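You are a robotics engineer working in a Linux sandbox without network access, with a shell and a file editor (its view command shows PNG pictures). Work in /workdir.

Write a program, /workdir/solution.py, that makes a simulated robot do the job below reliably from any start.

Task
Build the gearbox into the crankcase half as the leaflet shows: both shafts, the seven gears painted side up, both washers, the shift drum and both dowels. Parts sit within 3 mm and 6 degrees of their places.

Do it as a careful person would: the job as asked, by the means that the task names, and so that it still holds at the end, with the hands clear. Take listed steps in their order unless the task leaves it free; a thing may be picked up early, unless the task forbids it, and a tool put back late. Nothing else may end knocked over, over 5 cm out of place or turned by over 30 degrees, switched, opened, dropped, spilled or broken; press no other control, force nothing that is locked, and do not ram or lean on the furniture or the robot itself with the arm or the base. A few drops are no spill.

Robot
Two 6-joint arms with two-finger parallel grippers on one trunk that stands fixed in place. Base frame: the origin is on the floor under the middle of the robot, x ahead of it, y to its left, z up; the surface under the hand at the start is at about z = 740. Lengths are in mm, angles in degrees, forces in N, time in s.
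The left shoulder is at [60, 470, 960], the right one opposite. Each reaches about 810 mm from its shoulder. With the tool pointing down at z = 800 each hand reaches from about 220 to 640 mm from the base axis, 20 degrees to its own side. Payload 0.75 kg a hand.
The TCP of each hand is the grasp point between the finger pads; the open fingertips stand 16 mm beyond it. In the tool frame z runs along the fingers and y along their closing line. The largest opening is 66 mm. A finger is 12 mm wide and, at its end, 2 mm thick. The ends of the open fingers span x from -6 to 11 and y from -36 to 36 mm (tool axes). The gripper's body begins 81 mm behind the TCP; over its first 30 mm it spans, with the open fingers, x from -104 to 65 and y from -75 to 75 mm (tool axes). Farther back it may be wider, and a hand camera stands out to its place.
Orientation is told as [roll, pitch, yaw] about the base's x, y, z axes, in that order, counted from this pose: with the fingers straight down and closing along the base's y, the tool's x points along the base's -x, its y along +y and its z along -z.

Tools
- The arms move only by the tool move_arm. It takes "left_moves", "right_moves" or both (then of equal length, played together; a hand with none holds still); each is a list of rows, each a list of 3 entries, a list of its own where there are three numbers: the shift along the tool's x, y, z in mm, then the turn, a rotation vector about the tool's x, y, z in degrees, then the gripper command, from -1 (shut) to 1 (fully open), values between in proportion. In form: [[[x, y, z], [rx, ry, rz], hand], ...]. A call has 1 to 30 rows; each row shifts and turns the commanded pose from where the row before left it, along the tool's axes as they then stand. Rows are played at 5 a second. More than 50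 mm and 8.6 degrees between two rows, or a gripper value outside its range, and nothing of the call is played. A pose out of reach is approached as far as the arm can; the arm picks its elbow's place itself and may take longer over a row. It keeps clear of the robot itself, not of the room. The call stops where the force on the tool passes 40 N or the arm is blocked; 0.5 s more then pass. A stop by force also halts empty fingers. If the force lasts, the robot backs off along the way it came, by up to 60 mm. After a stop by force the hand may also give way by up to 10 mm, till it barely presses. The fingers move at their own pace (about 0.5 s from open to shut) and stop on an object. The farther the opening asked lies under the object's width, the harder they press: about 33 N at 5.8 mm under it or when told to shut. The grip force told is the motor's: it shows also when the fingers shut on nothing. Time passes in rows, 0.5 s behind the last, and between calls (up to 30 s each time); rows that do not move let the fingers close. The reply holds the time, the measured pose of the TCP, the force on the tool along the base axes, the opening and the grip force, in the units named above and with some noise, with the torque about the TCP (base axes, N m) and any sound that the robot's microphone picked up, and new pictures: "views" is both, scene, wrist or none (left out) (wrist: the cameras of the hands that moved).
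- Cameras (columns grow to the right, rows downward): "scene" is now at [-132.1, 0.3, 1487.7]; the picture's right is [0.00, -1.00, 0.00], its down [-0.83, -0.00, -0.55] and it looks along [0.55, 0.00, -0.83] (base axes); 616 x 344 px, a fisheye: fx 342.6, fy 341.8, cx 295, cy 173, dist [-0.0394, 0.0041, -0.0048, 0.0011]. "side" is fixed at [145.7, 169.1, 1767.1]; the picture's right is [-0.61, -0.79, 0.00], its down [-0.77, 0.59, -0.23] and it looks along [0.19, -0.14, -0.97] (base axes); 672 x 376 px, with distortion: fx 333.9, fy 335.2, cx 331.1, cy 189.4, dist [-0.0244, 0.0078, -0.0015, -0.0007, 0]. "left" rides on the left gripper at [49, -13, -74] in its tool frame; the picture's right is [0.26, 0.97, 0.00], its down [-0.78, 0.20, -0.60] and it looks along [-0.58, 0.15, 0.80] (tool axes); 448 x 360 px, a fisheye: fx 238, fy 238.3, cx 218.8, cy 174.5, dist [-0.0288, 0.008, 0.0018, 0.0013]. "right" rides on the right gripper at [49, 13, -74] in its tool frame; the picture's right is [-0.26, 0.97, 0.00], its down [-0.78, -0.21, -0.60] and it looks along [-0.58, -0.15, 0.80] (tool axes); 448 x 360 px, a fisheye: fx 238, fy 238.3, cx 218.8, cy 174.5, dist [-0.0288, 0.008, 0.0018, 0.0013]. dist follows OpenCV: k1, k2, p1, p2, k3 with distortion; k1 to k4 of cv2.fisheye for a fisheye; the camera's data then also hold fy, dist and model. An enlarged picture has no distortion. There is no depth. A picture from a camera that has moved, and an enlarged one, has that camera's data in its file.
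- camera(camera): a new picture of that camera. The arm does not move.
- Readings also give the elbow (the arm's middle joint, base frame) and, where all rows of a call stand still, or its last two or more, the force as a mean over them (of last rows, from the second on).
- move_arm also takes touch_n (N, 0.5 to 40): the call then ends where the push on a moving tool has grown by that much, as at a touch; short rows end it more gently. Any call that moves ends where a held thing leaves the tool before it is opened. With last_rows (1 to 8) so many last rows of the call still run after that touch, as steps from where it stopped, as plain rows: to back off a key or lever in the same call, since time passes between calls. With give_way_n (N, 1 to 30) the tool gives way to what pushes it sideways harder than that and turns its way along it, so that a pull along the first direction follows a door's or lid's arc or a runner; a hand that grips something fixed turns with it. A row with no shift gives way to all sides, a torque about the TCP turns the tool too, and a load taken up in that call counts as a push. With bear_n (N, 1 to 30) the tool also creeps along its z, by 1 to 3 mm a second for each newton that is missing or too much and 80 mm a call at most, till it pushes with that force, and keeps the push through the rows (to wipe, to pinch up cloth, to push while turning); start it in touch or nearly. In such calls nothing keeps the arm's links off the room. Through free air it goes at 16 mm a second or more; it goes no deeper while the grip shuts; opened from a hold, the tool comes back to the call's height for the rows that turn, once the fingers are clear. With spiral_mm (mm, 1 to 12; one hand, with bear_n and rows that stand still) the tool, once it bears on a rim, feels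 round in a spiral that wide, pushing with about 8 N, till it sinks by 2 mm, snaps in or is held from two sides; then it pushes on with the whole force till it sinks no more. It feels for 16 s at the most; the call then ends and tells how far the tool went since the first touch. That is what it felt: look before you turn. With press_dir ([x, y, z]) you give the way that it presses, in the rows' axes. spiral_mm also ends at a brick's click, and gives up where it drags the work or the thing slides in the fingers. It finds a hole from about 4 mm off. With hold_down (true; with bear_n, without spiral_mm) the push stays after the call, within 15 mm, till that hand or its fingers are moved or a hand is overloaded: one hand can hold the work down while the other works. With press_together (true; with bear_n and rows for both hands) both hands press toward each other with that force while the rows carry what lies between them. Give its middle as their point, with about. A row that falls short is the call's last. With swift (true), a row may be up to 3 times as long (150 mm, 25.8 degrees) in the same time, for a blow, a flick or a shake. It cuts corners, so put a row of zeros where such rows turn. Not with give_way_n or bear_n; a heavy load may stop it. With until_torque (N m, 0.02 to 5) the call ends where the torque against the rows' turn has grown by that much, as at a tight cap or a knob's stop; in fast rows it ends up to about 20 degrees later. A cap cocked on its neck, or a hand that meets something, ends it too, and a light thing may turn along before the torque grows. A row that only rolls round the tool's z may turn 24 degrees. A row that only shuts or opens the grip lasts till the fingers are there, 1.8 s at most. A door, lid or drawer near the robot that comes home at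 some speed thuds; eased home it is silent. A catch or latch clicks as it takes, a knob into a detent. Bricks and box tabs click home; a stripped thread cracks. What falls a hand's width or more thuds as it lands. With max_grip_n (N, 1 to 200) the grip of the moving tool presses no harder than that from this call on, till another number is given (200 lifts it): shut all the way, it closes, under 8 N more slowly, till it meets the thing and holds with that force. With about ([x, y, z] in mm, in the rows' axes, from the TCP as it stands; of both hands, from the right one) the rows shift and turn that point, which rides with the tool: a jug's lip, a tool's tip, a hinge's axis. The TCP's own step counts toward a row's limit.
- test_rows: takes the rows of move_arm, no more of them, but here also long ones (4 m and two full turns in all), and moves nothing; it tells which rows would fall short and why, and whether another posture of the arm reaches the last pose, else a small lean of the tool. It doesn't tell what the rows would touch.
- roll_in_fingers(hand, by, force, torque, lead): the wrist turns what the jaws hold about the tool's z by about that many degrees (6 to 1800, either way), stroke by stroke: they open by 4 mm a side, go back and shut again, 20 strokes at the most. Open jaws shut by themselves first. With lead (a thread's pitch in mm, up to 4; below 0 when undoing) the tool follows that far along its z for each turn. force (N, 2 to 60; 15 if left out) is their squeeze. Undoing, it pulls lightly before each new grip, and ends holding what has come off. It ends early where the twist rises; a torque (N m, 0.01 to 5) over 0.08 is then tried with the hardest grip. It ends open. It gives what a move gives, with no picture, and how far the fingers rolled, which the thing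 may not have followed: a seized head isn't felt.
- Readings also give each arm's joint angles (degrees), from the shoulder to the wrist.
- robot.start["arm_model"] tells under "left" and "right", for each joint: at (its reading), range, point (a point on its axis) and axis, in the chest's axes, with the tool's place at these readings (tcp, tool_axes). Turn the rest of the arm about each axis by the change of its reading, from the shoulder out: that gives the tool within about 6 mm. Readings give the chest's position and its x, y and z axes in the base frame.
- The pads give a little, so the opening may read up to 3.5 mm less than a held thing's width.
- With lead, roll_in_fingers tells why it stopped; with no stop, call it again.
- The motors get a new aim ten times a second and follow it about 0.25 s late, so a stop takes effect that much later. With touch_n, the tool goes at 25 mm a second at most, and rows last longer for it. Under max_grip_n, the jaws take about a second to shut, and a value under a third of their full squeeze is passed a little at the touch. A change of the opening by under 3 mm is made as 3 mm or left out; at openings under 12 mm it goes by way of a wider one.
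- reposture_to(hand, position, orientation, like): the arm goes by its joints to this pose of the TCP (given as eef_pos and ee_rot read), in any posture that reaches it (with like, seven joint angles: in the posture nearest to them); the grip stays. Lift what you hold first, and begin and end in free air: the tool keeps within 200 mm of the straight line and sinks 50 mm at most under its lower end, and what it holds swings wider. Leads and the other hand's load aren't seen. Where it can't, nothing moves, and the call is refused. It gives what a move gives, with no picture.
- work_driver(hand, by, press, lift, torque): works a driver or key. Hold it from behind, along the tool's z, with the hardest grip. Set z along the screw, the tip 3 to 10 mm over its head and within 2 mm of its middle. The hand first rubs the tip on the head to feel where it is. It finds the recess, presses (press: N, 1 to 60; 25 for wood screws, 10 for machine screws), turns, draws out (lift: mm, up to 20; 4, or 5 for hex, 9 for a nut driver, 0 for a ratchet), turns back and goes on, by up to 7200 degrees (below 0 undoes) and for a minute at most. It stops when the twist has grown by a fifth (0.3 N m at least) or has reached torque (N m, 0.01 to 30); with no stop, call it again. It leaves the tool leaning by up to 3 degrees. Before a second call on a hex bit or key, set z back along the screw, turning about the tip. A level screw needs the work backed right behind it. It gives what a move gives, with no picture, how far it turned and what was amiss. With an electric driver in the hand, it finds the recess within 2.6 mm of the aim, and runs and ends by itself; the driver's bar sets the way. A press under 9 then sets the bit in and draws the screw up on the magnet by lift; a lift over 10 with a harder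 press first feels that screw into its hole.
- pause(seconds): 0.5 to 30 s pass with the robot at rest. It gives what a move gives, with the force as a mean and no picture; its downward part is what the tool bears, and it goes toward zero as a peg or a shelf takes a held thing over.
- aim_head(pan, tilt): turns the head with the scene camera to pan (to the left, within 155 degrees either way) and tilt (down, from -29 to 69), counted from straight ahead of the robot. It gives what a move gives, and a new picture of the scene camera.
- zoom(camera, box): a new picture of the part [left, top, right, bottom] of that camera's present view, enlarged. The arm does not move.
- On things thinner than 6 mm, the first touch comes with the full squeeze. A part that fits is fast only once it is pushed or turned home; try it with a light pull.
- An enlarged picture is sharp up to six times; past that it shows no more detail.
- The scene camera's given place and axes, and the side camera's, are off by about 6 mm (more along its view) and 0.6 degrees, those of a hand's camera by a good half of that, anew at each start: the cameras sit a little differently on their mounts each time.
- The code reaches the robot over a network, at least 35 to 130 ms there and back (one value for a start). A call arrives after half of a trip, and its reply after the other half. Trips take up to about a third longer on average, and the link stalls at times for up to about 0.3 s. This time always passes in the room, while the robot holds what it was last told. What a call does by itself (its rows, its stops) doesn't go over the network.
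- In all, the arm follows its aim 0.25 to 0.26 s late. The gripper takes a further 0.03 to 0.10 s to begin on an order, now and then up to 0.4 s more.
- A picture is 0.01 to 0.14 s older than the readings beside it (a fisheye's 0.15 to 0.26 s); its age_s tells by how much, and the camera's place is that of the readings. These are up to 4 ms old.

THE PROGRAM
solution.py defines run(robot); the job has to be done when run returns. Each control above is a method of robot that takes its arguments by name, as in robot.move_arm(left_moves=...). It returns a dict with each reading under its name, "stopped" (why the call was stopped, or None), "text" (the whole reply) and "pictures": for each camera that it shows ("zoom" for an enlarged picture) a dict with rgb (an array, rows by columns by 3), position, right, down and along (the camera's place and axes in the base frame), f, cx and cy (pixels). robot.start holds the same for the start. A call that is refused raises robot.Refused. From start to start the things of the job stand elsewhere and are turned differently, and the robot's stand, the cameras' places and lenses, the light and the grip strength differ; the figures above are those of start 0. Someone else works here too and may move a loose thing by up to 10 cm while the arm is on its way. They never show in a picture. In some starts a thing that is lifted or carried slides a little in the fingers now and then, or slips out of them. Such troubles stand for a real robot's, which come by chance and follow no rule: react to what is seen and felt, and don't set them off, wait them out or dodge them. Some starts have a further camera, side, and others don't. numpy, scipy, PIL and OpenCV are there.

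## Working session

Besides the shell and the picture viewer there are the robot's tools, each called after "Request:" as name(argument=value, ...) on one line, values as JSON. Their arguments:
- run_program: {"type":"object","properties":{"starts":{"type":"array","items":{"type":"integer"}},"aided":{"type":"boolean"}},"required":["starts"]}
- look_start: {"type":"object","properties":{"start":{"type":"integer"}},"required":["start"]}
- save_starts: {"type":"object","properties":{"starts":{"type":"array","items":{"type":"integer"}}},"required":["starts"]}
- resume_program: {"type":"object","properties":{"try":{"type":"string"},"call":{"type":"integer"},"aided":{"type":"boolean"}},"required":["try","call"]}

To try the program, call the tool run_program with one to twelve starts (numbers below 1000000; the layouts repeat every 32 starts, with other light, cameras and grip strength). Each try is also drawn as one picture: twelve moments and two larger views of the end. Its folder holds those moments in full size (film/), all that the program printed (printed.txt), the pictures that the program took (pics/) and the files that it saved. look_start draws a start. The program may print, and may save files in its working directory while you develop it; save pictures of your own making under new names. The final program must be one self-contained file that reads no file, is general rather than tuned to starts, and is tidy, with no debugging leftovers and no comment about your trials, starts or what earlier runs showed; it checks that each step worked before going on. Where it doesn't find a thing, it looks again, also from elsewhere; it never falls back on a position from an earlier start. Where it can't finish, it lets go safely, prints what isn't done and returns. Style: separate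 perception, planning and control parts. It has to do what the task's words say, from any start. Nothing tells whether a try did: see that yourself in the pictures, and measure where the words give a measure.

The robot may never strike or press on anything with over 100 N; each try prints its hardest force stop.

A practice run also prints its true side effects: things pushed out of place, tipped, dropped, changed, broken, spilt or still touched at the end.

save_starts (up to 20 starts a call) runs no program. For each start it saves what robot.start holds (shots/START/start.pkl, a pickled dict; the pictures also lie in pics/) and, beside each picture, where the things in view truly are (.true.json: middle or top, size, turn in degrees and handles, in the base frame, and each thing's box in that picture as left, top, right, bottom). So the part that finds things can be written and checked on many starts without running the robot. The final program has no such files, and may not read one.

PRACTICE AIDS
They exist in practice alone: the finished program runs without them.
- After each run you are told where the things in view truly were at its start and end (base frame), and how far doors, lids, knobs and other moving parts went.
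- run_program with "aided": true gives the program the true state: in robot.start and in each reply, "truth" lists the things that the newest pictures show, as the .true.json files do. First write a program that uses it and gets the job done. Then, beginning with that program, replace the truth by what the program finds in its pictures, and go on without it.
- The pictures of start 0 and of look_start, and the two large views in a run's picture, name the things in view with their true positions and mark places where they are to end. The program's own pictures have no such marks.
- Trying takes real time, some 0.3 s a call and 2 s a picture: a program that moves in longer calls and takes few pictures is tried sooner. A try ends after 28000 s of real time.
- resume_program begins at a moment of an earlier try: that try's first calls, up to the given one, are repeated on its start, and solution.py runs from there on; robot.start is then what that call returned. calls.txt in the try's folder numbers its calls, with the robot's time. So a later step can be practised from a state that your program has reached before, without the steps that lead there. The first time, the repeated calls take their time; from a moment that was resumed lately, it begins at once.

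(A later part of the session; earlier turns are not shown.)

```bash
cd /workdir; cat src/40_planning.py
```

```text
# ======================================================================================
# Planning
# ======================================================================================

HOVER = 40.0
TRAVEL_Z = 845.0  # above any loose part
CARRY_Z = 815.0  # above the small ones and the crankcase
STEEPEST = 2.0
PARKED = np.array([-15.0, -28.0, 120.0, 0.0, 88.0, 0.0])
TILTS = (0, 7, -7, 14, -14, 20, -20, 26, -26, 32, -32, 38, -36, 44, -42, 50, -48, 56, -56)
LYING_TILTS = (70, -70, 90, -90, 108, -108, 120, -120, 130, -130)
SPINS = Pose(np.zeros((72, 3)), np.array([about_z(angle) for angle in range(0, 360, 5)]))
CROWDING = {0: 7.0, 1.5: 3.0, 3: 1.0, 6: 0.25, 10: 0.08, 18: 0.0}  # cost of each clearance
AWKWARD = 1.5  # ways to take a part that cost this much more are tried only where the usual ones are poor


@dataclass
class Grasp:
    """A way to hold a part: its pose in the tool's frame, and how bad that is.

    The part is taken up with the closing line tipped by `roll`; it rights itself in the grip."""
    shape: Shape
    grip: Grip
    held: Pose
    cost: float = 0.0
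    roll: float = 0.0


@dataclass
class Stance:
    """A pose of the tool at a part, the opening to come or go with, and how bad they are."""
    model: ArmModel
    grasp: Grasp
    tool: Pose
    opening: float
    cost: float


@dataclass
class Carry:
    """A plan to take a part up and to leave it in a seat. onward is the cost of what is left to do then."""
    take: Stance
    leave: Stance
    seat: Seat
    onward: float = 0.0

    @property
    def cost(self):
        return self.take.grasp.cost + self.take.cost + self.leave.cost + self.onward


def cost_of(option):
    return option.cost if option else np.inf


def tip_depth(tilt):
    """How far the lowest corner of a fingertip lies under the pinch."""
    return (FINGERTIP - PINCH[2]) * math.cos(tilt * RAD) + 5.8 * abs(math.sin(tilt * RAD))


def grasps(shape, tilts):
    """The ways to hold a part with the tool at one of these tilts to its axis."""
    for tilt, grip in product(tilts, shape.grips):
        R = tool_turn(0, tilt).T
        if grip.ledge is None:
            held = Pose(PINCH - R[:, 2] * max(grip.height, tip_depth(tilt) + 1.2), R)
            cost = grip.cost
        else:
            held = Pose(PINCH - R[:, 2] * (grip.ledge + tip_depth(tilt)) + [np.clip(tilt / 5, -3, 3), 0, 0], R)
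            cost = grip.cost + (tilt / 20) ** 2
        if not shape.contains(held.local(HOUSING_POINTS), 6).any():
            yield Grasp(shape, grip, held, cost)
            for offset in (-3, 3) * (shape is DOWEL):
                yield Grasp(shape, grip, held.shifted([offset, 0, 0]), cost + AWKWARD)
            for roll in (-20, -10, 10, 20):
                if grip.ledge is None and not shape.length > 50 and grip.width * abs(roll) * RAD < 7.5 - grip.cost:
                    yield Grasp(shape, grip, held, cost + AWKWARD + (roll / 14) ** 2, roll)


def usual_grasps(shape, pose):
    """The ways to hold a part that has this pose. A dowel that lies in a tight place can be taken by its ends."""
    lying = resting_tilt(shape, pose) == 90
    by_ends = [Grasp(shape, Grip(10, 20), Pose(PINCH + [0, 10, rise], turn([90, 0, 0])), 3 + rise) for rise in (1, 3)]
    return [*grasps(shape, TILTS + LYING_TILTS * lying), *by_ends * (lying and shape is DOWEL)]


def gripper_clearance(relief, tool, opening, width):
    points = gripper_points(opening, width)
    return relief.clearance(tool.apply(points), np.clip((FINGERTIP - 6 - points[:, 2]) / 40, 0, 1))


def strain(q):
    """A cost that grows towards the joints' limits."""
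    cramped = np.maximum(0, 1 - np.minimum(q - JOINT_LOW, JOINT_HIGH - q) / 16)
    stretched = np.maximum(0, 52 - q[..., 2]) / 22
    return (cramped**2).sum(-1) * 1.2 + stretched**2 + (q[..., 3] / 90) ** 2 + (q[..., 5] / 300) ** 2


def tools_round(pose, held):
    """The tool's poses all round the axis of a part that has this pose and is held like this."""
    level = np.cross(UP, pose.axis)
    level = pose.R.T @ (level if norm(level) > 0.05 else [0, 1, 0])
    closing = held.R[1]
    spin = (math.atan2(level[1], level[0]) - math.atan2(closing[1], closing[0])) / RAD
    return pose @ Pose(R=about_z(spin)) @ SPINS @ held.inverse()


def best_stance(model, relief, grasp, tools, rise, gaps, near):
    """The best of these poses of the tool for an arm. It must also reach `rise` higher.

    gaps are the openings to try, on each side. near is a pose that it should not turn far from."""
    lean, roll = np.arccos(np.clip(-tools.axis[:, 2], -1, 1)) / RAD, np.abs(tools.R[:, 2, 1])
    tools, lean, roll = (values[(lean < 63) & (roll < 0.6)] for values in (tools, lean, roll))
    if len(lean) == 0:
        return None
    postures = np.array([model.joints(tools.raised(height)) for height in (0, rise)])
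    costs = strain(postures).mean(0) + (lean / 34) ** 2 + 4 * roll
    if near:
        costs += np.minimum(1, Rotation.from_matrix(tools.R @ near.R.T).magnitude() / RAD / 30)
    usable = np.flatnonzero(within_limits(postures, 1.5).all(0))
    best = None
    for k, (rank, gap) in product(usable[np.argsort(costs[usable])], enumerate(gaps)):
        cost, opening = costs[k] + 0.4 * rank, min(OPEN, grasp.grip.width + 2 * gap)
        if cost < cost_of(best):
            cost += CROWDING.get(gripper_clearance(relief, tools[k], opening, grasp.grip.width), np.inf)
            if cost < cost_of(best):
                best = Stance(model, grasp, tools[k], opening, cost)
    return best


def height_over_pinch(pose, grasp):
    """How far a part that has this pose and is held like this stands above the pinch."""
    return max(0, pose.apply(grasp.shape.hull)[:, 2].max() - pose.apply(grasp.held.local(PINCH))[2])


def pick_stance(model, relief, pose, grasp, near=None):
    """The best stance for taking a part up. The fingertips stay above what the part rests on."""
    rolled = Pose(PINCH, turn([grasp.roll, 0, 0])) @ Pose(-PINCH)
    tools = tools_round(pose, grasp.held) @ rolled
    if grasp.grip.ledge is None:
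        tips = grid([-3.3, 8.3], np.array([-1, 1]) * (grasp.grip.width / 2 + 6), [FINGERTIP])
        lowest = tools.p[:, 2] + (tools.R[:, 2] @ tips.T).min(1)
        tools = tools.raised(np.clip(pose.apply(grasp.shape.hull)[:, 2].min() + 1 - lowest, 0, 4.5))
    gaps = [gap + abs(grasp.roll) / 10 for gap in grasp.grip.gaps]
    stance = best_stance(model, relief, grasp, tools, height_over_pinch(pose, grasp) + HOVER, gaps, near)
    if stance and grasp.shape is WASHER and pose.axis[2] > 0.99 and relief.height(pose.p, -10) > pose.p[2] - 2:
        stance.cost += (angle_between(stance.tool.axis, -UP) / 5) ** 2
    return stance


def seat_stance(model, relief, seat, grasp, near=None):
    """The best stance for leaving a part in a seat.

    It may be let go of a little above its place, or on its way down a shaft. A washer may go on at a slant."""
    if seat.carrier:
        drops = {drop: drop / 20 for drop in (0, 4, 10, 20, 35, 50) if drop <= seat.depth - 10}
    else:
        drops = {0: 0, 2: 1, 4: 3} if seat.depth else {0: 0, 2: 1, 4: 3, 10: 15}
    slants = (0, 7, -7, 14, -14) if grasp.shape is WASHER else (0,)
    gaps = (3,) if seat.depth or grasp.shape is WASHER else (6, 3)
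    best = None
    for extra, drop, slant in sorted((drops[d] + (s / 12) ** 2, d, s) for d, s in product(drops, slants)):
        if extra < cost_of(best):
            tools = tools_round(seat.pose.raised(drop), Pose(grasp.held.p, about_y(slant) @ grasp.held.R))
            stance = best_stance(model, relief, grasp, tools, seat.depth - drop + 25, gaps, near)
            if cost_of(stance) + extra < cost_of(best):
                best = replace(stance, cost=stance.cost + extra)
    return best


def ranked(stances):
    return sorted(filter(None, stances), key=lambda stance: stance.cost + stance.grasp.cost)


def cheapest(stances, complete, limit):
    """The cheapest carry, under a limit, that complete(stance) makes of one of these ranked stances."""
    best = None
    for stance in stances:
        if stance.cost + stance.grasp.cost < min(limit, cost_of(best)):
            carry = complete(stance)
            if carry.take and carry.leave and carry.cost < min(limit, cost_of(best)):
                best = carry
    return best


def like_poses(shape, pose):
    """The poses that come to the same: either end of a lying dowel may be its top."""
    return [pose] + [shape.end_for_end(pose)] * bool(shape is DOWEL and abs(pose.axis[2]) < 0.7)


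def resting_tilt(shape, pose):
    """The tilt at which a part that has this pose is best put down."""
    return 90 if shape.slender and abs(pose.axis[2]) < 0.7 else 0


def spare_seats(relief, shape, tilt):
    """Free places where a part can be put down at this tilt, the nearest to the case first."""
    if shape.length > 50 and tilt == 0:
        return free_holes(relief, shape)
    places, free = grid(np.arange(-185, 200, 11), np.arange(-280, 270, 15), [MAT_Z]), []
    for R in leanings([tilt]):
        hull = (shape.hull[::5] - shape.middle) @ R.T
        under = places[:, None] + hull
        inside = (under[..., 0].min(1) > MAT[0] + 30) & (under[..., 1].max(1) < MAT[3] - 30)
        for place in places[inside & (relief.height(under, 18) <= MAT_Z).all(1)]:
            free.append(Pose(place - R @ shape.middle - UP * hull[:, 2].min(), R))
    nearness = [-norm(pose.apply(shape.middle) - CASE_MIDDLE) for pose in free]
    ends = np.array([[*pose.apply(shape.middle), *pose.axis * 80] for pose in free])
    return [Seat(free[k], free[k].p[2]) for k in distinct_best(nearness, ends, 55 if tilt == 90 else 28, 150)]


def plan_aside(takes, relief, seats, onward, limit=np.inf):
    """The cheapest carry from one of these ranked stances to one of these seats.

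    onward(pose, limit) tells the cost of what is left to do with the part in that pose."""
    best = None
    for seat in seats if takes else []:
        limit, least = min(limit, cost_of(best) - 0.5), takes[0].cost + takes[0].grasp.cost
        rest = onward(seat.pose, limit - least)
        if least + rest < limit:
            best = cheapest(takes, lambda s: Carry(s, seat_stance(s.model, relief, seat, s.grasp), seat, rest),
                            limit) or best
    return best


def plan_carry(models, relief, shape, pose, seat):
    """The next carry on a part's way to its seat: straight there, or to where another grasp can take over."""
    def straight_there(start, limit):
        return cheapest(leaves, lambda s: Carry(pick_stance(s.model, relief, start, s.grasp), s, seat), limit)

    def by_relay(start, limit):
        return 1.5 + cost_of(straight_there(start, min(limit - 1.5, fair_cost() + (12 if awkward else 4))))

    def fair_cost():
        return leaves[0].cost + 4 * bool(resting_tilt(shape, pose))

    if not shape.slender and pose.axis[2] < 0.35:
        return plan_righting(models, relief, shape, pose)
    options, leaves, takes, best = list(product(models, usual_grasps(shape, pose))), [], [], None
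    for awkward in (False, True):
        batch = [(model, grasp) for model, grasp in options if (grasp.cost >= AWKWARD) == awkward]
        leaves = ranked(leaves + [seat_stance(model, relief, seat, grasp) for model, grasp in batch
                                  if not grasp.grip.ledge])
        if not leaves:
            continue
        best = straight_there(pose, cost_of(best)) or best
        if cost_of(best) > fair_cost() + 2.5:
            takes = ranked(takes + [pick_stance(model, relief, pose, grasp) for model, grasp in batch])
            for tilt in {0, resting_tilt(shape, pose)}:
                able = [take for take in takes if abs(angle_between(take.grasp.held.axis, -UP) - tilt) < 60]
                best = plan_aside(able[:30], relief, spare_seats(relief, shape, tilt), by_relay, cost_of(best)) or best
        if cost_of(best) < fair_cost() + 4:
            break
    return best


def plan_righting(models, relief, shape, pose):
    """The next carry for a gear that is not painted side up: it is stood on its edge, and then laid down."""
    def takes(start, goal, most_lean):
        tilt = angle_between(start.axis, UP)
        tilts = [t for t in range(-174, 181, 6) if max(abs(abs(t) - tilt), abs(abs(t) - goal)) < most_lean]
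        usual = [grasp for grasp in grasps(shape, tilts) if grasp.cost == 0]
        return ranked(pick_stance(model, relief, start, grasp) for model, grasp in product(models, usual))

    def onward(start, limit):
        tilt = round(angle_between(start.axis, UP))
        return tilt / 8 + (tilt / 8 < limit and min(map(cost_of, takes(start, max(0, tilt - 90), 50)), default=np.inf))

    best = None
    for goal in (0, 90, 180):
        best = plan_aside(takes(pose, goal, 57), relief, spare_seats(relief, shape, goal), onward, cost_of(best)) or best
    return best


def plan_clearing(models, relief, part, clear_of, limit):
    """A carry that takes this part well away from a place; None if there is none under the limit."""
    options = product(models, usual_grasps(part.shape, part.pose))
    takes = ranked(pick_stance(model, relief, part.pose, grasp) for model, grasp in options)
    seats = spare_seats(relief, part.shape, resting_tilt(part.shape, part.pose))
    away = [seat for seat in seats if norm((seat.pose.apply(part.shape.middle) - clear_of)[:2]) > 80]
    return plan_aside(takes[:30], relief, away, lambda *_: 0, limit)


def straight(model, start, end, step=20.0):
    """Postures along a straight line of the tool, without the first; None if one is out of reach."""
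    change = start.change_to(end)
    count = int(max(norm(change[:3]) / step, norm(change[3:]) / 5)) + 1
    postures = [model.joints(start.towards(end, (k + 1) / count)) for k in range(count)]
    return postures if within_limits(np.array(postures)).all() else None


def lifted(model, tool, level):
    """The tool's pose at a height of at least `level`, drawn in as far as reach demands."""
    inward = unit((model.foot.p - tool.p) * [1, 1, 0])
    for retreat in range(0, 130, 10):
        pose = tool.raised(max(0, level - tool.p[2])).shifted(inward * retreat)
        if within_limits(model.joints(pose)):
            return pose
    return None


def drawn_in(model, relief, q, points, weight):
    """Postures from q on in which elbow and wrist alone bring a load so near that the shoulder can raise it."""
    def torque(posture):
        own, levers = gravity_loads(model.hand, posture)
        return abs(own[1] + weight * levers[1])

    def free(posture):
        placed = model.tool(posture).apply(points)
        return within_limits(posture) and (placed[:, 2] > relief.height(placed, 10) + 5).all()

    if torque(q) < SHOULDER_TORQUE:
        return [q]
    postures = [q, q + np.array([0, 0, -1, 0, 1, 0]) * np.clip(q[2] - JOINT_LOW[2] - 3, 0, 20)]
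    while torque(postures[-1]) > SHOULDER_TORQUE - 0.6 and free(postures[-1] + [0, 0, 0, 0, 4, 0]):
        postures.append(postures[-1] + [0, 0, 0, 0, 4, 0])
    return postures


def route(model, relief, q_start, q_end, points, weight):
    """Postures that take the tool up, across and down, clear of everything; None if there are none.

    points are those of the gripper and of what it holds, in the tool's frame. A hand that bears
    a weight stays as low as it can, so that nothing falls far."""
    def least_height(pose):
        placed = pose.apply(points)
        floor = np.maximum(relief.height(placed, 18) + 18, CARRY_Z if weight else TRAVEL_Z)
        return pose.p[2] + (floor - placed[:, 2]).max()

    far = norm((model.tool(q_end).p - model.tool(q_start).p)[:2]) > 60
    *first, q_start = drawn_in(model, relief, q_start, points, weight) if far else [q_start]
    count = int(np.abs((q_end - q_start) * [1, 1, 1, 0.4, 0.4, 0.25]).max() / 1.5) + 2
    way = [model.tool(q) for q in np.linspace(q_start, q_end, count)]
    start, end = way[0], way[-1]
    places = np.array([pose.p[:2] for pose in way])
    ramps = norm(places[:, None] - places, axis=2) * STEEPEST
    heights = np.array([pose.p[2] for pose in way])
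    if weight:
        heights[1:-1] = 0
    across = way
    for _ in range(5):
        heights = (np.maximum(heights, [least_height(pose) for pose in across]) - ramps).max(1)
        across = [lifted(model, pose.raised(min(0, z - pose.p[2])), z) for pose, z in zip(way, heights)]
        if None in across:
            return None
        if all(pose.p[2] > least_height(pose) - 1 for pose in across):
            up, down = straight(model, start, across[0], 30), straight(model, end, across[-1], 30)
            if up is None or down is None:
                return None
            postures = [*first, q_start, *up, *(model.joints(pose) for pose in across), *down[::-1], q_end]
            return thinned(postures)[1:]
    return None


def thinned(postures):
    """These postures without those that lie on the way between the others anyhow."""
    offsets = (np.array(postures) - postures[0]) * [1, 1, 1, 0.4, 0.4, 0.15]
    shares = np.clip(offsets @ offsets[-1] / (offsets[-1] @ offsets[-1] + 1e-9), 0, 1)
    strays = norm(offsets - shares[:, None] * offsets[-1], axis=1)
    worst = int(strays.argmax())
    if strays[worst] < 0.25:
        return [postures[0], postures[-1]]
    return thinned(postures[:worst + 1])[:-1] + thinned(postures[worst:])


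def viewpoints(model, relief, target, distance, seed):
    """Postures from which the hand's camera sees the target from about this far."""
    rng, points = np.random.default_rng(seed), gripper_points(OPEN)[::7]
    for _ in range(500):
        gaze = unit(circle(360)[rng.integers(360)] * rng.uniform(0, 1) - UP)
        R = swing(-UP, gaze) @ about_z(rng.uniform(0, 360)) @ FINGERS_DOWN @ about_y(rng.uniform(5, 20))
        tool = Pose(target - gaze * distance * rng.uniform(0.8, 1.2) - R @ model.mount.p, R)
        q = model.joints(tool)
        if within_limits(q, 8) and abs(q[3]) < 70:
            placed = tool.apply(points)
            if (placed[:, 2] > np.maximum(relief.height(placed, 18) + 35, CARRY_Z)).all():
                yield q


def survey_posture(model, relief, q_now):
    """The posture near at hand from which a picture of the crankcase tells most about the arm."""
    def gain(q):
        H = model.sensitivity(q) / model.SCATTER[:, None]
        return np.linalg.slogdet(np.eye(6) + H @ model.covariance @ H.T)[1] - np.abs(q - q_now).max() / 200

    postures = viewpoints(model, relief, CASE_MIDDLE, 260, len(model.sightings))
    return max((q for q in postures if model.tool(q).p[2] > 925), key=gain)


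def lookout(model, relief, points, distance, slant, seed):
    """The cost of the best posture for a look down on these points at about this slant, and that posture."""
    def cost(q):
        eye = model.camera(q).p
        return ((angle_between(eye - target, UP) - slant) / 15) ** 2 + strain(q) + 6 * relief.hides(points, eye).mean()

    target = points.mean(0)
    options = [(cost(q), q) for q in viewpoints(model, relief, target, distance, seed)]
    return min(options, key=lambda option: option[0], default=(np.inf, None))
```

```bash
cd /workdir; cat src/34_finder.py; cat src/20_models.py | head -90; cat dev/off.py
```

```text
@dataclass(eq=False)
class Sighting:
    """A pose in which a view seems to show a part. The merit runs from 0 to 1."""
    pose: Pose
    merit: float


def leanings(tilts, step=30):
    """Turns of a part whose axis leans by each of these angles, in directions all round."""
    return [about_z(way) @ about_y(tilt) for tilt in tilts for way in range(0, 360 if tilt % 180 else 1, step)]


UPRIGHT = leanings([0])


def resting_turns(shape, tumbled):
    """Groups of the turns in which a part is looked for. One that may have tumbled can lie any way."""
    if shape is DOWEL:
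        return [UPRIGHT] + [leanings([90], 15)[:12]] * tumbled
    if shape.slender:
        usual = [UPRIGHT, leanings([90], 15), leanings([18], 40)]
        if not tumbled:
            return usual if shape is DRUM else []
        return usual + [leanings([40, 60, 75], 20), leanings([105, 120], 20)]
    slight = [UPRIGHT, leanings([17, 30], 40)]
    if not tumbled:
        return slight if shape is WASHER else [UPRIGHT]
    turned_over = [leanings([180]), leanings([90, 110, 130], 24), leanings([150, 165], 40)]
    return slight + [leanings([50, 70], 24)] + turned_over * (shape is not WASHER)


def lowered(relief, shape, R, places):
    """Where a part with this turn comes to rest when its middle is lowered over these places.

    Also tells whether it would stay so: one that leans must be propped up beyond its middle."""
    hull = (shape.hull - shape.middle) @ R.T
    hull = hull[np.argsort(hull[:, 2])]
    underside = hull[np.unique(np.round(hull[:, :2] / 5) @ [1, 1000], return_index=True)[1]]
    points = places[:, None] * [1, 1, 0] + underside
    heights = (relief.height(points, -2) - underside[:, 2]).max(1)
    steady = np.ones(len(places), bool)
    if 0.3 < abs(R[2, 2]) < 0.99:
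        beyond = underside[:, :2] @ underside[0, :2] < 0
        steady = (relief.height(points[:, beyond], 3) - underside[beyond, 2]).max(1) > heights - 2.5
    return places * [1, 1, 0] + UP * heights[:, None] - R @ shape.middle, steady


def settled(relief, shape, pose):
    """A part that is on its side takes the tilt at which its middle is lowest. Others stay as they are."""
    if not lies(shape, pose):
        return pose
    level, middle = unit(np.cross(UP, pose.axis)), pose.apply(shape.middle)
    turns = [turn(level * tilt) @ pose.R for tilt in np.arange(-10, 10.1, 0.5)]
    poses = [Pose(lowered(relief, shape, R, middle[None])[0][0], R) for R in turns]
    return min(poses, key=lambda pose: pose.apply(shape.middle)[2])


def wariness(pose):
    """How much it speaks against a part that its colour goes on round it; the crankcase is of steel too."""
    return 0.3 if pose.p[2] > BOARD_Z + 15 else 0.7


def sweep(view, relief, shape, R, places, spacing):
    """The part's origins, with this turn, over places near one another, and how well the view shows each."""
    origins, steady = lowered(relief, shape, R, places)
    origins = origins[steady]
    if len(origins) == 0:
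        return origins, np.zeros(0)
    middle = Pose(np.median(origins, 0), R)
    eye = middle.local(view.pose.p)
    side = shape.aspect(eye)

    def share(points):
        return sample(view.tint(side.colours), view.project(origins[:, None] + points @ R.T)).sum(1) / max(len(points), 1)

    scores = share(side.marks_seen(eye))
    origins, scores = origins[scores > 0.4], scores[scores > 0.4]
    edges = shape.features(eye) if len(origins) else []
    if len(edges) < 3:
        return origins[:0], scores[:0]
    edges = edges[::max(1, len(edges) // 45)]
    normal = view.normals(edges.placed(middle))[1]
    blur = int(np.clip(round(view.scale(middle.p) * spacing * 0.5), 1, 5))
    agreement = view.agreement(view.project(origins[:, None] + edges.points @ R.T), normal, edges.contrast, blur)
    return origins, (scores - wariness(middle) * share(shape.halo(eye))) * all_round(agreement, normal)


def all_round(values, normal):
    """The mean of these values of edge points, made less if the edges that face some way fall behind."""
    weights = np.maximum(normal @ circle(6)[:, :2].T, 0) ** 4
    weights = weights[:, weights.sum(0) > 1]
    return 0.65 * values.mean(-1) + 0.35 * (values @ (weights / weights.sum(0))).min(-1, initial=1)


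def candidates(view, relief, shape, turns, places, spacing):
    """The few poses in which the view most likely shows the part, resting over one of these places."""
    side = shape.aspect(turns[0][2] * 1000)
    height = (side.marks @ turns[0][2]).mean() - (shape.hull @ turns[0][2]).min()
    spots = places * [1, 1, 0] + UP * (relief.height(places, -2) + height)[:, None]
    spots = spots[view.framed(spots)]
    if len(spots) == 0:
        return []
    window = int(2.4 * norm(side.marks[:, :2], axis=1).max() * view.scale(spots.mean(0))) + 1
    filled = sample(cv2.blur(view.tint(side.colours), (window, window)), view.project(spots))
    spots = spots[filled > (0.15 if shape.bore else 0.45)]
    spots = spots[view.sees(spots + UP * shape.length / 5)]
    cell_of = np.floor(spots[:, :2] / 50) @ [1, 1000]
    scores, poses = [], []
    for cell in np.unique(cell_of):
        for R in turns:
            origins, score = sweep(view, relief, shape, R, spots[cell_of == cell], spacing)
            for k in distinct_best(score, origins, 6, 2):
                scores.append(score[k])
                poses.append(Pose(origins[k], R))
    ends = np.array([[*pose.p, *pose.along(max(shape.length, 20))] for pose in poses])
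    chosen = distinct_best(scores, ends, 7, 3) + distinct_best(scores, ends, max(20, shape.length * 0.8), 3)
    return [poses[k] for k in dict.fromkeys(chosen)]


def sharpened(view, relief, shape, pose):
    """The best pose near this one, for a part that lies or leans."""
    places = pose.apply(shape.middle) + grid(range(-5, 6), range(-5, 6), [0])
    level, best = unit(np.cross(UP, pose.axis)), (0, pose)
    flat = shape.slender and abs(pose.axis[2]) < 0.2
    for yaw, tilt in grid([-6, -3, 0, 3, 6], [0]) if flat else grid(np.array([-8, 0, 8]) / norm(pose.axis[:2]) ** 0.5, [-5, 0, 5]):
        R = about_z(yaw) @ turn(level * tilt) @ pose.R
        origins, scores = sweep(view, relief, shape, R, places, 1)
        if scores.max(initial=0) > best[0]:
            best = (scores.max(), Pose(origins[scores.argmax()], R))
    return best[1]


def fit_resting(view, relief, shape, pose):
    """Fits the part to the view, keeping it on what it rests on."""
    lean = 0.3 if abs(pose.axis[2]) > 0.999 else 1.5 if shape.length > 50 else 6
    if lean > 1 and shape is not WASHER:
        pose = settled(relief, shape, sharpened(view, relief, shape, settled(relief, shape, pose)))
    lift, lean = (0.2, 0.3) if lies(shape, pose) else (1, lean)
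    for reaches in ((5, 4, 3), (2, 1.5, 1.5)):
        prior = part_prior(pose, pose.apply(shape.middle), np.eye(3), (5, 5, lift), (lean, lean, 6))
        fit = fit_part([view], shape, pose, prior, reaches)
        middle = fit.pose.apply(shape.middle)
        sink = lowered(relief, shape, fit.pose.R, middle[None])[0][0, 2] - fit.pose.p[2]
        pose = fit.pose.shifted((middle - view.pose.p) * np.clip(sink, -4, 4) / (middle - view.pose.p)[2])
    fit.pose = pose
    return fit


def likeness(view, shape, pose):
    """From 0 to 1, how much of the part's edges and colour the view shows in this pose."""
    def share(points, colours, unseen=0.0):
        points = pose.apply(points)
        tints = sample(view.tint(colours), view.project(points[view.sees(points)]))
        return (tints.sum() + unseen) / (len(tints) + 0.1)

    eye = pose.local(view.pose.p)
    side, whole = shape.aspect(eye), shape.features(eye, view.scale(pose.p)).placed(pose)
    edges = whole[view.sees(whole.points)]
    if len(edges) < 3:
        return 0.0
    pixels, normal = view.normals(edges)
    coarseness = max(1, view.scale(pose.p) / 2.5)
    near = pixels + normal * (np.array([-0.7, 0, 0.7]) * coarseness)[:, None, None]
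    agreement = view.agreement(near, normal, edges.contrast, min(2, round(coarseness))).max(0)
    shown = all_round(np.clip((agreement - 0.1) / 0.25, 0, 1), normal) * len(edges)
    colour = share(side.marks_seen(eye), side.colours, 0.04) - wariness(pose) * share(shape.halo(eye), side.colours)
    painted = share(side.band_seen(eye), side.band[2:], 0.05) if side.band else 1.0
    return (shown / (0.3 * len(edges) + 0.7 * len(whole) + 10) * np.clip(colour / 0.7, 0, 1)
            * min(1, 0.4 + painted))


def merit(view, shape, fit):
    """From 0 to 1, how sure it is that the view shows the part as it was fitted."""
    return math.sqrt(fit.share * likeness(view, shape, fit.pose))


def handicap(shape, pose):
    """What is taken off the merit of a pose in which a part seldom comes to rest, or is easily seen amiss.

    The bearings look like a gear's back or like dowels, and the white gear's back looks like its front."""
    height, upness = pose.apply(shape.hull)[:, 2].min() - MAT_Z, pose.axis[2]
    doubt = 0.03 * (abs(upness) < 0.999) + height / 1000
    if not shape.slender and abs(upness) < 0.55:
        doubt += height / 250
    if not shape.slender and upness < -0.2:
        on_bearing = norm(pose.p[:2] - [MAIN_BEARING, COUNTER_BEARING, DRUM_BEARING], axis=1).min() < 7
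        doubt += 0.2 if shape is GEARS["white"] or on_bearing else 0.05
    if shape is DOWEL and norm(pose.apply(shape.middle)[:2] - BIG_BEARING) < 30:
        doubt += 0.2
    return doubt


def sightings(view, relief, shape, turns, places, spacing):
    """Where the view seems to show a part with one of these turns, resting over one of these places."""
    poses = candidates(view, relief, shape, turns, places, spacing)
    poses += [shape.end_for_end(pose) for pose in poses[:2] if abs(pose.axis[2]) < 0.1 and shape is not DOWEL]
    fits = [fit_resting(view, relief, shape, pose) for pose in poses]
    return [Sighting(fit.pose, merit(view, shape, fit) - handicap(shape, fit.pose)) for fit in fits
            if lowered(relief, shape, fit.pose.R, fit.pose.apply(shape.middle)[None])[1][0]]


def free_holes(relief, shape):
    return [hole for hole in RACK_HOLES.get(shape, []) if relief.height(hole.pose.p, 6) <= RACK_Z + 0.1]


def open_seats(parts, shape):
    """The seats in the crankcase that a part of this shape may have fallen into, and the shafts it may be on."""
    seats = {}
    for part in parts:
        carrier = part.seat.carrier
        if not part.fitted and (carrier.fitted and shape.bore > 8 if carrier else part.shape is shape):
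            seats.setdefault(carrier or part, part.seat)
    return list(seats.values())


def ground_for(shape, parts):
    """What a part of this shape can rest on. A washer fits under the body of a drum that stands on the mat."""
    def overhangs(part):
        return part.shape is DRUM and part.pose is not None and part.pose.p[2] < MAT_Z + 3 and part.pose.axis[2] > 0.99

    return RESTING_GROUND.with_parts([part for part in parts if not (shape is WASHER and overhangs(part))])


def search(views, parts, shape, wanted, tumbled):
    """Sightings of parts of this shape in views that are all from one place, the best first.

    The known parts are left out. wanted(places) tells which places to try. Most parts are
    looked for upright only, unless they may have tumbled."""
    spacing = 1.0 if shape is DOWEL else 3.0 if shape.length > 50 else 2.0
    relief, eye = ground_for(shape, parts), views[0].pose.p
    places = grid(np.arange(*MAT[:2], spacing), np.arange(*MAT[2:], spacing), [0])
    places = places[wanted(places) & (relief.height(places, 2) == RESTING_GROUND.height(places, 2))]
    found = []
    for view in views:
        def shown(seats):
            return [seat for seat in seats if wanted(seat.pose.p) and view.framed(seat.pose.apply(shape.middle))]

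        for hole in shown(free_holes(relief, shape)):
            found.append(Sighting(hole.pose, merit(view, shape, measure_resting([view], shape, hole.pose, 3))))
        for seat in shown(open_seats(parts, shape) * tumbled):
            fit = measure_seated([view], shape, seat)
            if shape is not WASHER or fit.pose.p[2] < seat.pose.p[2] + 4:
                found.append(Sighting(fit.pose, merit(view, shape, fit) + 0.1 * bool(seat.carrier)))
        for turns in resting_turns(shape, tumbled):
            found += sightings(view, relief, shape, turns, places, spacing)
        view.forget()
    best = []
    for sighting in sorted(found, key=lambda sighting: -sighting.merit):
        ray = sighting.pose.apply(shape.middle) - eye
        if all(norm(np.cross(ray, unit(other.pose.apply(shape.middle) - eye))) > shape.radius * 1.3 for other in best):
            trace("    sighting", round(sighting.merit, 2), sighting.pose.p, sighting.pose.axis) if sighting.merit > 0.3 else None
            best.append(sighting)
    return best


def least_merit(shape):
    """What a sighting of this shape needs to be believed."""
    return {WASHER: 0.58, DOWEL: 0.48, DRUM: 0.42, MAIN_SHAFT: 0.45, GEARS["white"]: 0.66}.get(shape, 0.55)


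def find_leaflet(view):
    """The middle of the leaflet's foot, with x across the foot and away from the robot."""
    left, right = np.array([(0, LEAFLET_WIDTH / 2, 3), (0, -LEAFLET_WIDTH / 2, 3)])
    sides = [Edges.line(end, end + LEAFLET_SLOPE * 0.7, unit(end), -BRIGHTER, 12) for end in (left, right)]
    edges = Edges.join([Edges.line(left, right, -unit(LEAFLET_SLOPE), -BRIGHTER, 30), *sides])
    places = grid(np.arange(70, 330, 5), np.arange(-200, 200, 5), [MAT_Z])
    best = (-1, None)
    for yaw in range(-24, 25, 2):
        turned = edges.placed(Pose(R=about_z(yaw)))
        normal = view.normals(turned.placed(Pose(places.mean(0))))[1]
        scores = view.agreement(view.project(places[:, None] + turned.points), normal, edges.contrast, 1).mean(1)
        if scores.max() > best[0]:
            best = (scores.max(), Pose(places[scores.argmax()], about_z(yaw)))

    def outline(_, pose):
        placed = edges.placed(pose)
        return placed[view.sees(placed.points)]

    return align([view], outline, best[1], stiffness(10, 10, 0.01, 0.001, 0.001, 3), (2, 1.5))
# ======================================================================================
# Models: the crankcase, the bench round it, the parts and the gripper
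# ======================================================================================

BRIGHTER = np.ones(3) / math.sqrt(3)
ANY_CONTRAST = np.zeros(3)


class Edges:
    """Points on the edges of a thing. Towards `across` the colour changes by `contrast`.

    A contrast is a direction in red, green and blue, or a pair of them if either may show."""

    def __init__(self, points, tangents, across, contrast):
        self.points, self.tangents, self.across = points, tangents, across
        self.contrast = np.broadcast_to(contrast, (len(points), 2, 3))

    def __len__(self):
        return len(self.points)

    def __getitem__(self, keep):
        return Edges(self.points[keep], self.tangents[keep], self.across[keep], self.contrast[keep])

    def placed(self, pose):
        return Edges(pose.apply(self.points), self.tangents @ pose.R.T, self.across @ pose.R.T,
                     self.contrast)

    @staticmethod
    def join(pieces):
        return Edges(*(np.vstack([getattr(piece, name) for piece in pieces])
                       for name in ("points", "tangents", "across", "contrast")))

    @staticmethod
    def ring(centre, radius, contrast, count):
        """A level circle whose outside differs from its inside by `contrast`."""
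        out = circle(count)
        return Edges(np.array(centre) + out * radius, np.cross(UP, out), out, contrast)

    @staticmethod
    def line(start, end, across, contrast, count):
        share = (np.arange(count)[:, None] + 0.5) / count
        ones = np.ones((count, 1))
        return Edges(start + (end - start) * share, unit(end - start) * ones, across * ones, contrast)


MAT_Z, BOARD_Z, BEARING_Z, RIM_Z, RACK_Z = 740.0, 759.0, 781.7, 802.2, 760.2
MAIN_BEARING, COUNTER_BEARING, DRUM_BEARING = (0.0, 0.0), (0.0, -38.8), (38.04, -78.05)
BIG_BEARING = (0.04, 64.13)
DOWEL_BOSSES = [(-61.16, 104.1), (-68.2, -111.11)]
LUGS = [(12.02, 132.38), (66.14, 88.16), (75.22, 16.02), (80.03, -54.04), (19.96, -118.19),
        (-73.24, 41.05), (-76.18, -39.0)]
RIM_WIDTH = 6.51
RIM = np.array([
    (14.9, 124.0), (19.4, 122.5), (31.6, 117.0), (42.9, 108.1), (53.9, 93.7), (59.8, 78.8),
    (62.2, 59.6), (67.6, 7.0), (71.3, -76.3), (71.1, -85.5), (66.7, -94.5), (63.1, -99.4),
    (56.0, -106.5), (47.0, -109.1), (38.5, -109.9), (-40.9, -109.7), (-48.3, -108.9),
    (-54.1, -105.7), (-59.3, -101.6), (-63.3, -96.1), (-67.3, -89.1), (-67.4, -81.5),
    (-65.5, 25.0), (-61.8, 61.9), (-59.4, 79.7), (-53.5, 93.6), (-43.4, 107.5), (-30.9, 117.4),
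    (-17.5, 123.1), (-13.1, 124.2), (1.4, 125.9)])


def case_edges():
    """The edges of the crankcase by which a camera finds its own place."""
    pieces = []
    for centre, outer, inner in [(MAIN_BEARING, 15.43, 10.29), (COUNTER_BEARING, 15.43, 10.29),
                                 (DRUM_BEARING, 13.93, 8.71)]:
        pieces += [Edges.ring((*centre, BEARING_Z), outer, BRIGHTER, 24),
                   Edges.ring((*centre, BEARING_Z), inner, -BRIGHTER, 16)]
    pieces.append(Edges.ring((*BIG_BEARING, 784.9), 12.67, BRIGHTER, 16))
    for centres, z, outer, inner in [(LUGS, 802.04, 6.34, 2.69), (DOWEL_BOSSES, 801.7, 10.04, 5.32)]:
        for centre in centres:
            ring = Edges.ring((*centre, z), outer, -BRIGHTER, 20)
            depth = [cv2.pointPolygonTest(RIM.astype(np.float32), tuple(p[:2]), True) for p in ring.points]
            pieces += [ring[np.array(depth) < -RIM_WIDTH - 1], Edges.ring((*centre, z), inner, BRIGHTER, 10)]
    eyes = np.array(LUGS + DOWEL_BOSSES)
    corners = np.column_stack([RIM, np.full(len(RIM), RIM_Z)])
    for start, end in zip(corners, np.roll(corners, -1, 0)):
        out, count = np.cross(UP, unit(end - start)), max(1, round(norm(end - start) / 6))
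        for line in (Edges.line(start, end, out, BRIGHTER, count),
                     Edges.line(start + out * RIM_WIDTH, end + out * RIM_WIDTH, out, -BRIGHTER, count)):
            pieces.append(line[norm(line.points[:, None, :2] - eyes, axis=2).min(1) > 11])
    return Edges.join(pieces)


CASE_EDGES = case_edges()
CASE_MIDDLE = np.array([0.0, 5.0, 795.0])


"""offline helpers"""
import glob,pickle,os,re,sys,json
import numpy as np, cv2
np.set_printoptions(linewidth=200,suppress=True,precision=2)
def source(pat='src/*.py'): return ''.join(open(f).read() for f in sorted(glob.glob('/workdir/'+pat)))
class Pic(dict):
    def __missing__(s,k):
        if k=='rgb': return cv2.imread(s['file'])[:,:,::-1].copy()
        raise KeyError(k)
def load(run):
    d=glob.glob(f'/workdir/runs/{run}*')[0] if not os.path.isdir(run) else run
    log,notes=pickle.load(open(d+'/log.pkl','rb'))
    files={}
    for f in sorted(glob.glob(d+'/pics/*.png'),key=lambda f:int(os.path.basename(f).split('_')[0])):
        files.setdefault(os.path.basename(f)[:-4].split('_')[1],[]).append(f)
    for n,k,r in log:
        for name in list(r.get('pictures',{})):
            r['pictures'][name]=Pic(r['pictures'][name],file=files[name].pop(0) if files.get(name) else None)
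    return log,notes
def picture(log,i): return list(log[i][2]['pictures'].values())[0]
def montage(ims,cols,out,labels=None):
    H=max(i.shape[0] for i in ims);W=max(i.shape[1] for i in ims); rows=(len(ims)+cols-1)//cols
    M=np.zeros((rows*H,cols*W,3),np.uint8)
    for k,i in enumerate(ims):
        i=np.ascontiguousarray(i)
        if labels is not None: cv2.putText(i,str(labels[k]),(3,14),0,0.5,(255,255,0),1)
        M[k//cols*H:k//cols*H+i.shape[0],k%cols*W:k%cols*W+i.shape[1]]=i
    cv2.imwrite('/workdir/view/'+out,M[:,:,::-1])
```

```bash
cd /workdir; cat dev/rec.py; cat dev/fits.py; cat dev/slips.py; cat dev/drop2.py; cat dev/sub.py
```

```text
# ---- development only: records all calls, so that a try can be replayed offline ----
import pickle as _pickle, time as _time, traceback as _tb
np.set_printoptions(linewidth=200, suppress=True, precision=2)
_TRACE = open('trace.txt', 'w')
def _strip(r):
    r = dict(r)
    r['pictures'] = {n: {k: v for k, v in p.items() if k != 'rgb'} for n, p in r.get('pictures', {}).items()}
    return r
class Recorder:
    def __init__(s, robot):
        s._r = robot; s.start = robot.start; s.Refused = robot.Refused
        s.log = [('start', {}, _strip(robot.start))]; s.notes = []; s.truth = {}; s.t0 = _time.time()
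        s._truth(robot.start)
    def _truth(s, r):
        if r.get('truth'): s.truth = r['truth']
    def __getattr__(s, name):
        def call(**k):
            if _time.time() - s.t0 > 5000: raise TimeoutError('dev time cap')
            try: r = getattr(s._r, name)(**k)
            except s.Refused as e:
                s.log.append((name, k, {'refused': str(e)})); trace('REFUSED', name, e); raise
            s.log.append((name, k, _strip(r))); s._truth(r)
            if r.get('stopped'): trace('STOPPED', r['stopped'])
            return r
        return call
    def note(s, *a): s.notes.append((len(s.log) - 1,) + a)
    def save(s): _pickle.dump((s.log, s.notes), open('log.pkl', 'wb'))
REC = None
def trace(*a):
    print(f'{len(REC.log)-1:4d}', *a, file=_TRACE); _TRACE.flush()
def run(robot):
    global REC
    REC = Recorder(robot)
    try: main(REC)
    except Exception: print(_tb.format_exc()[-1500:]); trace(_tb.format_exc())
    finally: REC.save(); print('calls', len(REC.log), 'real', round(_time.time() - REC.t0), 'cpu', round(_time.process_time()), 'MB', __import__('resource').getrusage(0).ru_maxrss // 1024)
import sys; sys.path.insert(0,'/workdir/dev')
from off import *
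# usage: fits.py pattern run[:lo:hi] ...
pat=sys.argv[1]; ims=[];labs=[]
for spec in sys.argv[2:]:
    run,*rg=spec.split(':'); lo,hi=(int(rg[0]),int(rg[1])) if rg else (0,10**9)
    log,notes=load('/workdir/runs/'+run)
    for n in notes:
        if n[1]=='fit' and lo<=n[0]<=hi and re.search(pat,n[2]):
            p=picture(log,n[0]); im=p['rgb'].copy()
            s=320/max(im.shape[:2]); im=cv2.resize(im,None,fx=s,fy=s,interpolation=cv2.INTER_AREA)
            im=np.clip(im*(170/max(np.percentile(im.mean(2),97),90)),0,255).astype(np.uint8)
            for x,y in n[-1]: cv2.circle(im,(int(round((x+.5)*s-.5)),int(round((y+.5)*s-.5))),1,(255,0,255),-1)
            ims.append(im); labs.append(f'{run[9:]}:{n[0]} {n[2]}')
montage(ims[:24],6 if len(ims)>12 else 4,'fits.png',labs[:24]); print(len(ims))
import sys; sys.path.insert(0,'/workdir/dev')
from off import *
for d in sorted(sum((glob.glob('/workdir/runs/'+p+'*') for p in sys.argv[1:]),[])):
    if not os.path.exists(d+'/log.pkl'): continue
    log,notes=pickle.load(open(d+'/log.pkl','rb')); hold={}; n=0; out=[]
    for i,(name,k,r) in enumerate(log):
        if 'left_width' not in r: continue
        for h in ('left','right'):
            w=r[h+'_width']; rows=k.get(h+'_moves')
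            if rows:
                if rows[-1][2]<-0.99 and h not in hold and w>2: hold[h]=(w,r['time_s'],r[h+'_eef_pos'],i); n+=1; continue
                if rows[-1][2]>-0.99 and h in hold: del hold[h]
            if h in hold and (abs(w-hold[h][0])>0.45 or 'left the tool' in (r.get('stopped') or '')):
                out.append(f"   hold#{n} call {i} {h} w0 {hold[h][0]} w {w} grip {r[h+'_grip_force']} dt {r['time_s']-hold[h][1]:.1f} moved {np.array(r[h+'_eef_pos'])-hold[h][2]} {(r.get('stopped') or '')[:18]} {'THUD' if 'thud' in r['text'] else ''}")
                hold[h]=(w,)+hold[h][1:]
                if w<2: del hold[h]
    print(d[-11:],n,'holds'); print('\n'.join(out))
# practice only: lays parts down or lets them fall, and leaves the rest to the program
_rng = None
_state = dict(mode=None, rows=None, dropped=False)
_send = Arm.send
def _let_fall(arm):
    w = arm.held_width; arm.opening = w + 4.5
    _send_raw(arm, [arm.command] * 3); arm.opening = 0; _state['dropped'] = True; _state['mode'] = None
    arm.held_width = w; _send(arm, [arm.command] * 4)
def _send_raw(arm, commands):
    w, arm.held_width = arm.held_width, None
    try: _send(arm, commands)
    finally: arm.held_width = w
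def send(arm, commands, **options):
    mode = _state['mode']
    if arm.held_width is None or mode is None: return _send(arm, commands, **options)
    if mode[0] == 'way' and len(commands) > 8:
        k = max(1, int(mode[1] * (len(commands) - 2)))
        _send(arm, commands[:k]); trace('DROP way', mode, arm.tool.p); _let_fall(arm); return _send(arm, commands[k:])
    if mode[0] == 'hover' and _state.get('travelled'):
        if _state['rows'] <= 0: trace('DROP hover', mode, arm.tool.p); _let_fall(arm)
        _state['rows'] -= 1
    if len(commands) > 8: _state['travelled'] = True
    return _send(arm, commands, **options)
Arm.send = send
def _key(part): return {'gear': part.name.replace(' gear', ' marked gear'), 'washer': 'thrust washer', 'dowel': 'case dowel'}.get(part.name.split()[-1], part.name)
_O = None
def tell(part, tag):
    trace(tag, part.name, [((np.array(t['centre']) - _O).round(1).tolist(), t['tilt']) for t in REC.truth if t['name'] == _key(part)])
_inspect = Workplace.inspect
def inspect(place, part, pose):
    _inspect(place, part, pose); tell(part, '  TRUE')
    REC.note('itruth', part.name, [t for t in REC.truth if t['name'] == _key(part)], _O, [(p.name, p.pose.p, p.pose.R, p.fitted) for p in place.parts if p.pose is not None and p is not part], pose.p, pose.R)
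Workplace.inspect = inspect
_measure = Workplace.measure
def measure(place, arm, part):
    r = _measure(place, arm, part); tell(part, '  TRUE'); return r
Workplace.measure = measure
def tumble(fitter, part, tilt):
    place = fitter.place; relief = place.relief(part); now = angle_between(part.pose.axis, UP)
    tilts = [t for t in range(-174, 181, 6) if max(abs(abs(t) - now), abs(abs(t) - tilt)) < 57]
    takes = ranked(pick_stance(m, relief, part.pose, g) for m, g in product(fitter.models, grasps(part.shape, tilts)) if g.cost < 1)
    seats = spare_seats(relief, part.shape, tilt); seats = [s for s in seats if not s.depth]; seats = [seats[k] for k in _rng.permutation(len(seats))[:40]]
    plan = plan_aside(takes, relief, seats, lambda *_: 0)
    trace('TUMBLE', part.name, tilt, plan and (round(plan.cost, 1), plan.seat.pose.apply(part.shape.middle)))
    if plan: fitter.carry(part, plan)
def main(robot):
    global _rng, _O
    place = Workplace(robot); _rng = np.random.default_rng(int(abs(robot.start['left_eef_pos'][0]) * 1000))
    T = {t['name']: np.array(t['centre']) for t in robot.start['truth']}
    _O = T['main shaft'] * [1, 1, 0] + [-85.0, 188.8, 0] if 'main shaft' in T else T['countershaft'] * [1, 1, 0] + [-35, 238.8, 0]
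    place.set_up(); fitter = Fitter(place)
    for part in place.parts:
        what = choose(part, _rng)
        if part.fitted or part.pose is None: what = None
        if what == 'tumble':
            try:
                for tilt in (90,) if part.shape.slender else (90, 180): tumble(fitter, part, tilt)
                part.last_seen, part.pose = part.middle, None
            except Trouble as trouble: trace('TROUBLE tumbling', trouble)
        elif what:
            _state.update(dropped=False, travelled=False, rows=int(_rng.integers(0, 3)), mode=what)
        done = fitter.install(part); _state['mode'] = None
        trace('RESULT', part.name, what, done); print(part.name, what, done); tell(part, '  END')
        if not done:
            if part.pose is None: part.last_seen = None
            if part.shape.length > 100: break
            part.fitted = True
            for later in place.parts[place.parts.index(part) + 1:]:
                if part.seat.carrier and later.seat.carrier is part.seat.carrier:
                    later.seat = Seat(later.seat.pose.raised(-15.25), later.seat.mouth, later.seat.carrier)
    place.use(None)
def sub(f,a,b,n=1):
    f='/workdir/src/'+f if '/' not in f else f
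    s=open(f).read(); assert a in s,(f,a); open(f,'w').write(s.replace(a,b) if n==0 else s.replace(a,b,n))
def cut(f,start,end,new):
    """replaces from start up to (not including) end"""
    f='/workdir/src/'+f if '/' not in f else f; s=open(f).read(); i=s.index(start); j=s.index(end,i+1) if end else len(s)
    open(f,'w').write(s[:i]+new+s[j:])
```

```bash
cd /workdir; for r in runs/02[0-6]_start*; do awk -v r=$(basename $r) '/ plan /{p=$3" "$4" "$5} / down /{if (p ~ /washer/) printf "%s %s %s;", r, $1, $3}' $r/trace.txt; done | tr ';' '\n' | awk '{print $3}' | sort -n | awk '{printf "%s ", $1}'; echo; echo gears; for r in runs/02[0-6]_start*; do awk -v r=$(basename $r) '/ plan /{p=$3" "$4" "$5} / down /{if (p ~ /gear/ && $3>2.5) printf "%s %s %s %s;", r, $1, $3, p}' $r/trace.txt; done | tr ';' '\n'
```

```text
-3.5 -1.9 -1.5 -1.4 -1.4 -1.1 -0.7 -0.6 -0.5 -0.5 -0.2 -0.2 -0.1 -0.1 -0.0 0.0 0.0 0.1 0.1 0.1 0.2 0.2 0.2 0.2 0.3 0.3 0.4 0.4 0.4 0.5 0.5 0.5 0.6 0.6 0.6 0.6 0.6 0.6 0.7 0.7 0.7 0.8 0.8 0.8 0.9 0.9 0.9 0.9 0.9 0.9 1.0 1.1 1.1 1.1 1.2 1.2 1.2 1.3 1.3 1.3 1.3 1.4 1.4 1.4 1.4 1.5 1.5 1.6 1.6 1.7 1.7 1.7 1.7 1.7 1.8 1.9 1.9 1.9 1.9 14.6 18.9 36.8 37.3 37.6 
gears
021_start13 416 6.5 orange gear left
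021_start13 451 6.7 orange gear left
021_start13 488 8.7 orange gear left
021_start13 525 4.3 orange gear left
021_start13 564 8.4 orange gear left
021_start13 600 7.8 orange gear left
021_start13 642 7.1 orange gear left
021_start13 676 8.4 orange gear left
021_start13 708 4.7 orange gear left
021_start13 743 8.2 orange gear left
021_start13 781 7.8 orange gear left
021_start13 819 5.2 orange gear left
021_start13 942 23.8 purple gear left
021_start13 982 24.8 purple gear left
021_start13 1023 22.3 purple gear left
021_start13 1061 3.1 purple gear left
021_start13 1092 21.8 purple gear left
021_start13 1135 20.7 purple gear left
021_start3 406 3.4 orange gear left
021_start3 441 6.4 orange gear left
021_start3 484 6.9 orange gear left
021_start3 517 8.0 orange gear left
021_start3 552 7.5 orange gear left
021_start3 591 4.7 orange gear left
021_start3 629 4.1 orange gear left
021_start3 769 23.6 purple gear left
022_start4 441 14.4 red gear right
022_start4 599 54.3 yellow gear right
022_start4 823 22.4 yellow gear right
022_start4 882 3.4 yellow gear right
022_start4 984 4.0 yellow gear right
022_start4 1061 28.0 green gear right
022_start4 1106 19.1 green gear right
022_start4 1550 36.8 blue gear right
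022_start4 1664 22.2 blue gear right
022_start4 2132 67.1 orange gear left
022_start4 2172 65.4 orange gear right
022_start4 2211 65.7 orange gear right
022_start4 2245 67.8 orange gear right
022_start4 2278 65.8 orange gear right
022_start4 2313 65.3 orange gear right
022_start4 2347 66.0 orange gear right
022_start4 2381 65.7 orange gear right
022_start4 2415 65.5 orange gear right
022_start4 2458 63.8 orange gear right
022_start4 2493 67.3 orange gear right
022_start4 2532 65.6 orange gear right
022_start4 2564 80.8 purple gear right
022_start4 2582 80.7 purple gear right
022_start4 2599 81.2 purple gear right
022_start4 2644 81.0 purple gear right
022_start4 2664 80.4 purple gear right
022_start4 2686 79.8 purple gear right
022_start4 2728 80.7 purple gear right
022_start4 2745 80.9 purple gear right
022_start4 2760 81.1 purple gear right
022_start4 2801 80.7 purple gear right
022_start4 2821 81.0 purple gear right
022_start4 2840 80.7 purple gear right
022_start4 2889 80.6 purple gear right
022_start4 2912 81.0 purple gear right
022_start4 2930 80.6 purple gear right
026_start85 382 8.9 orange gear right
```

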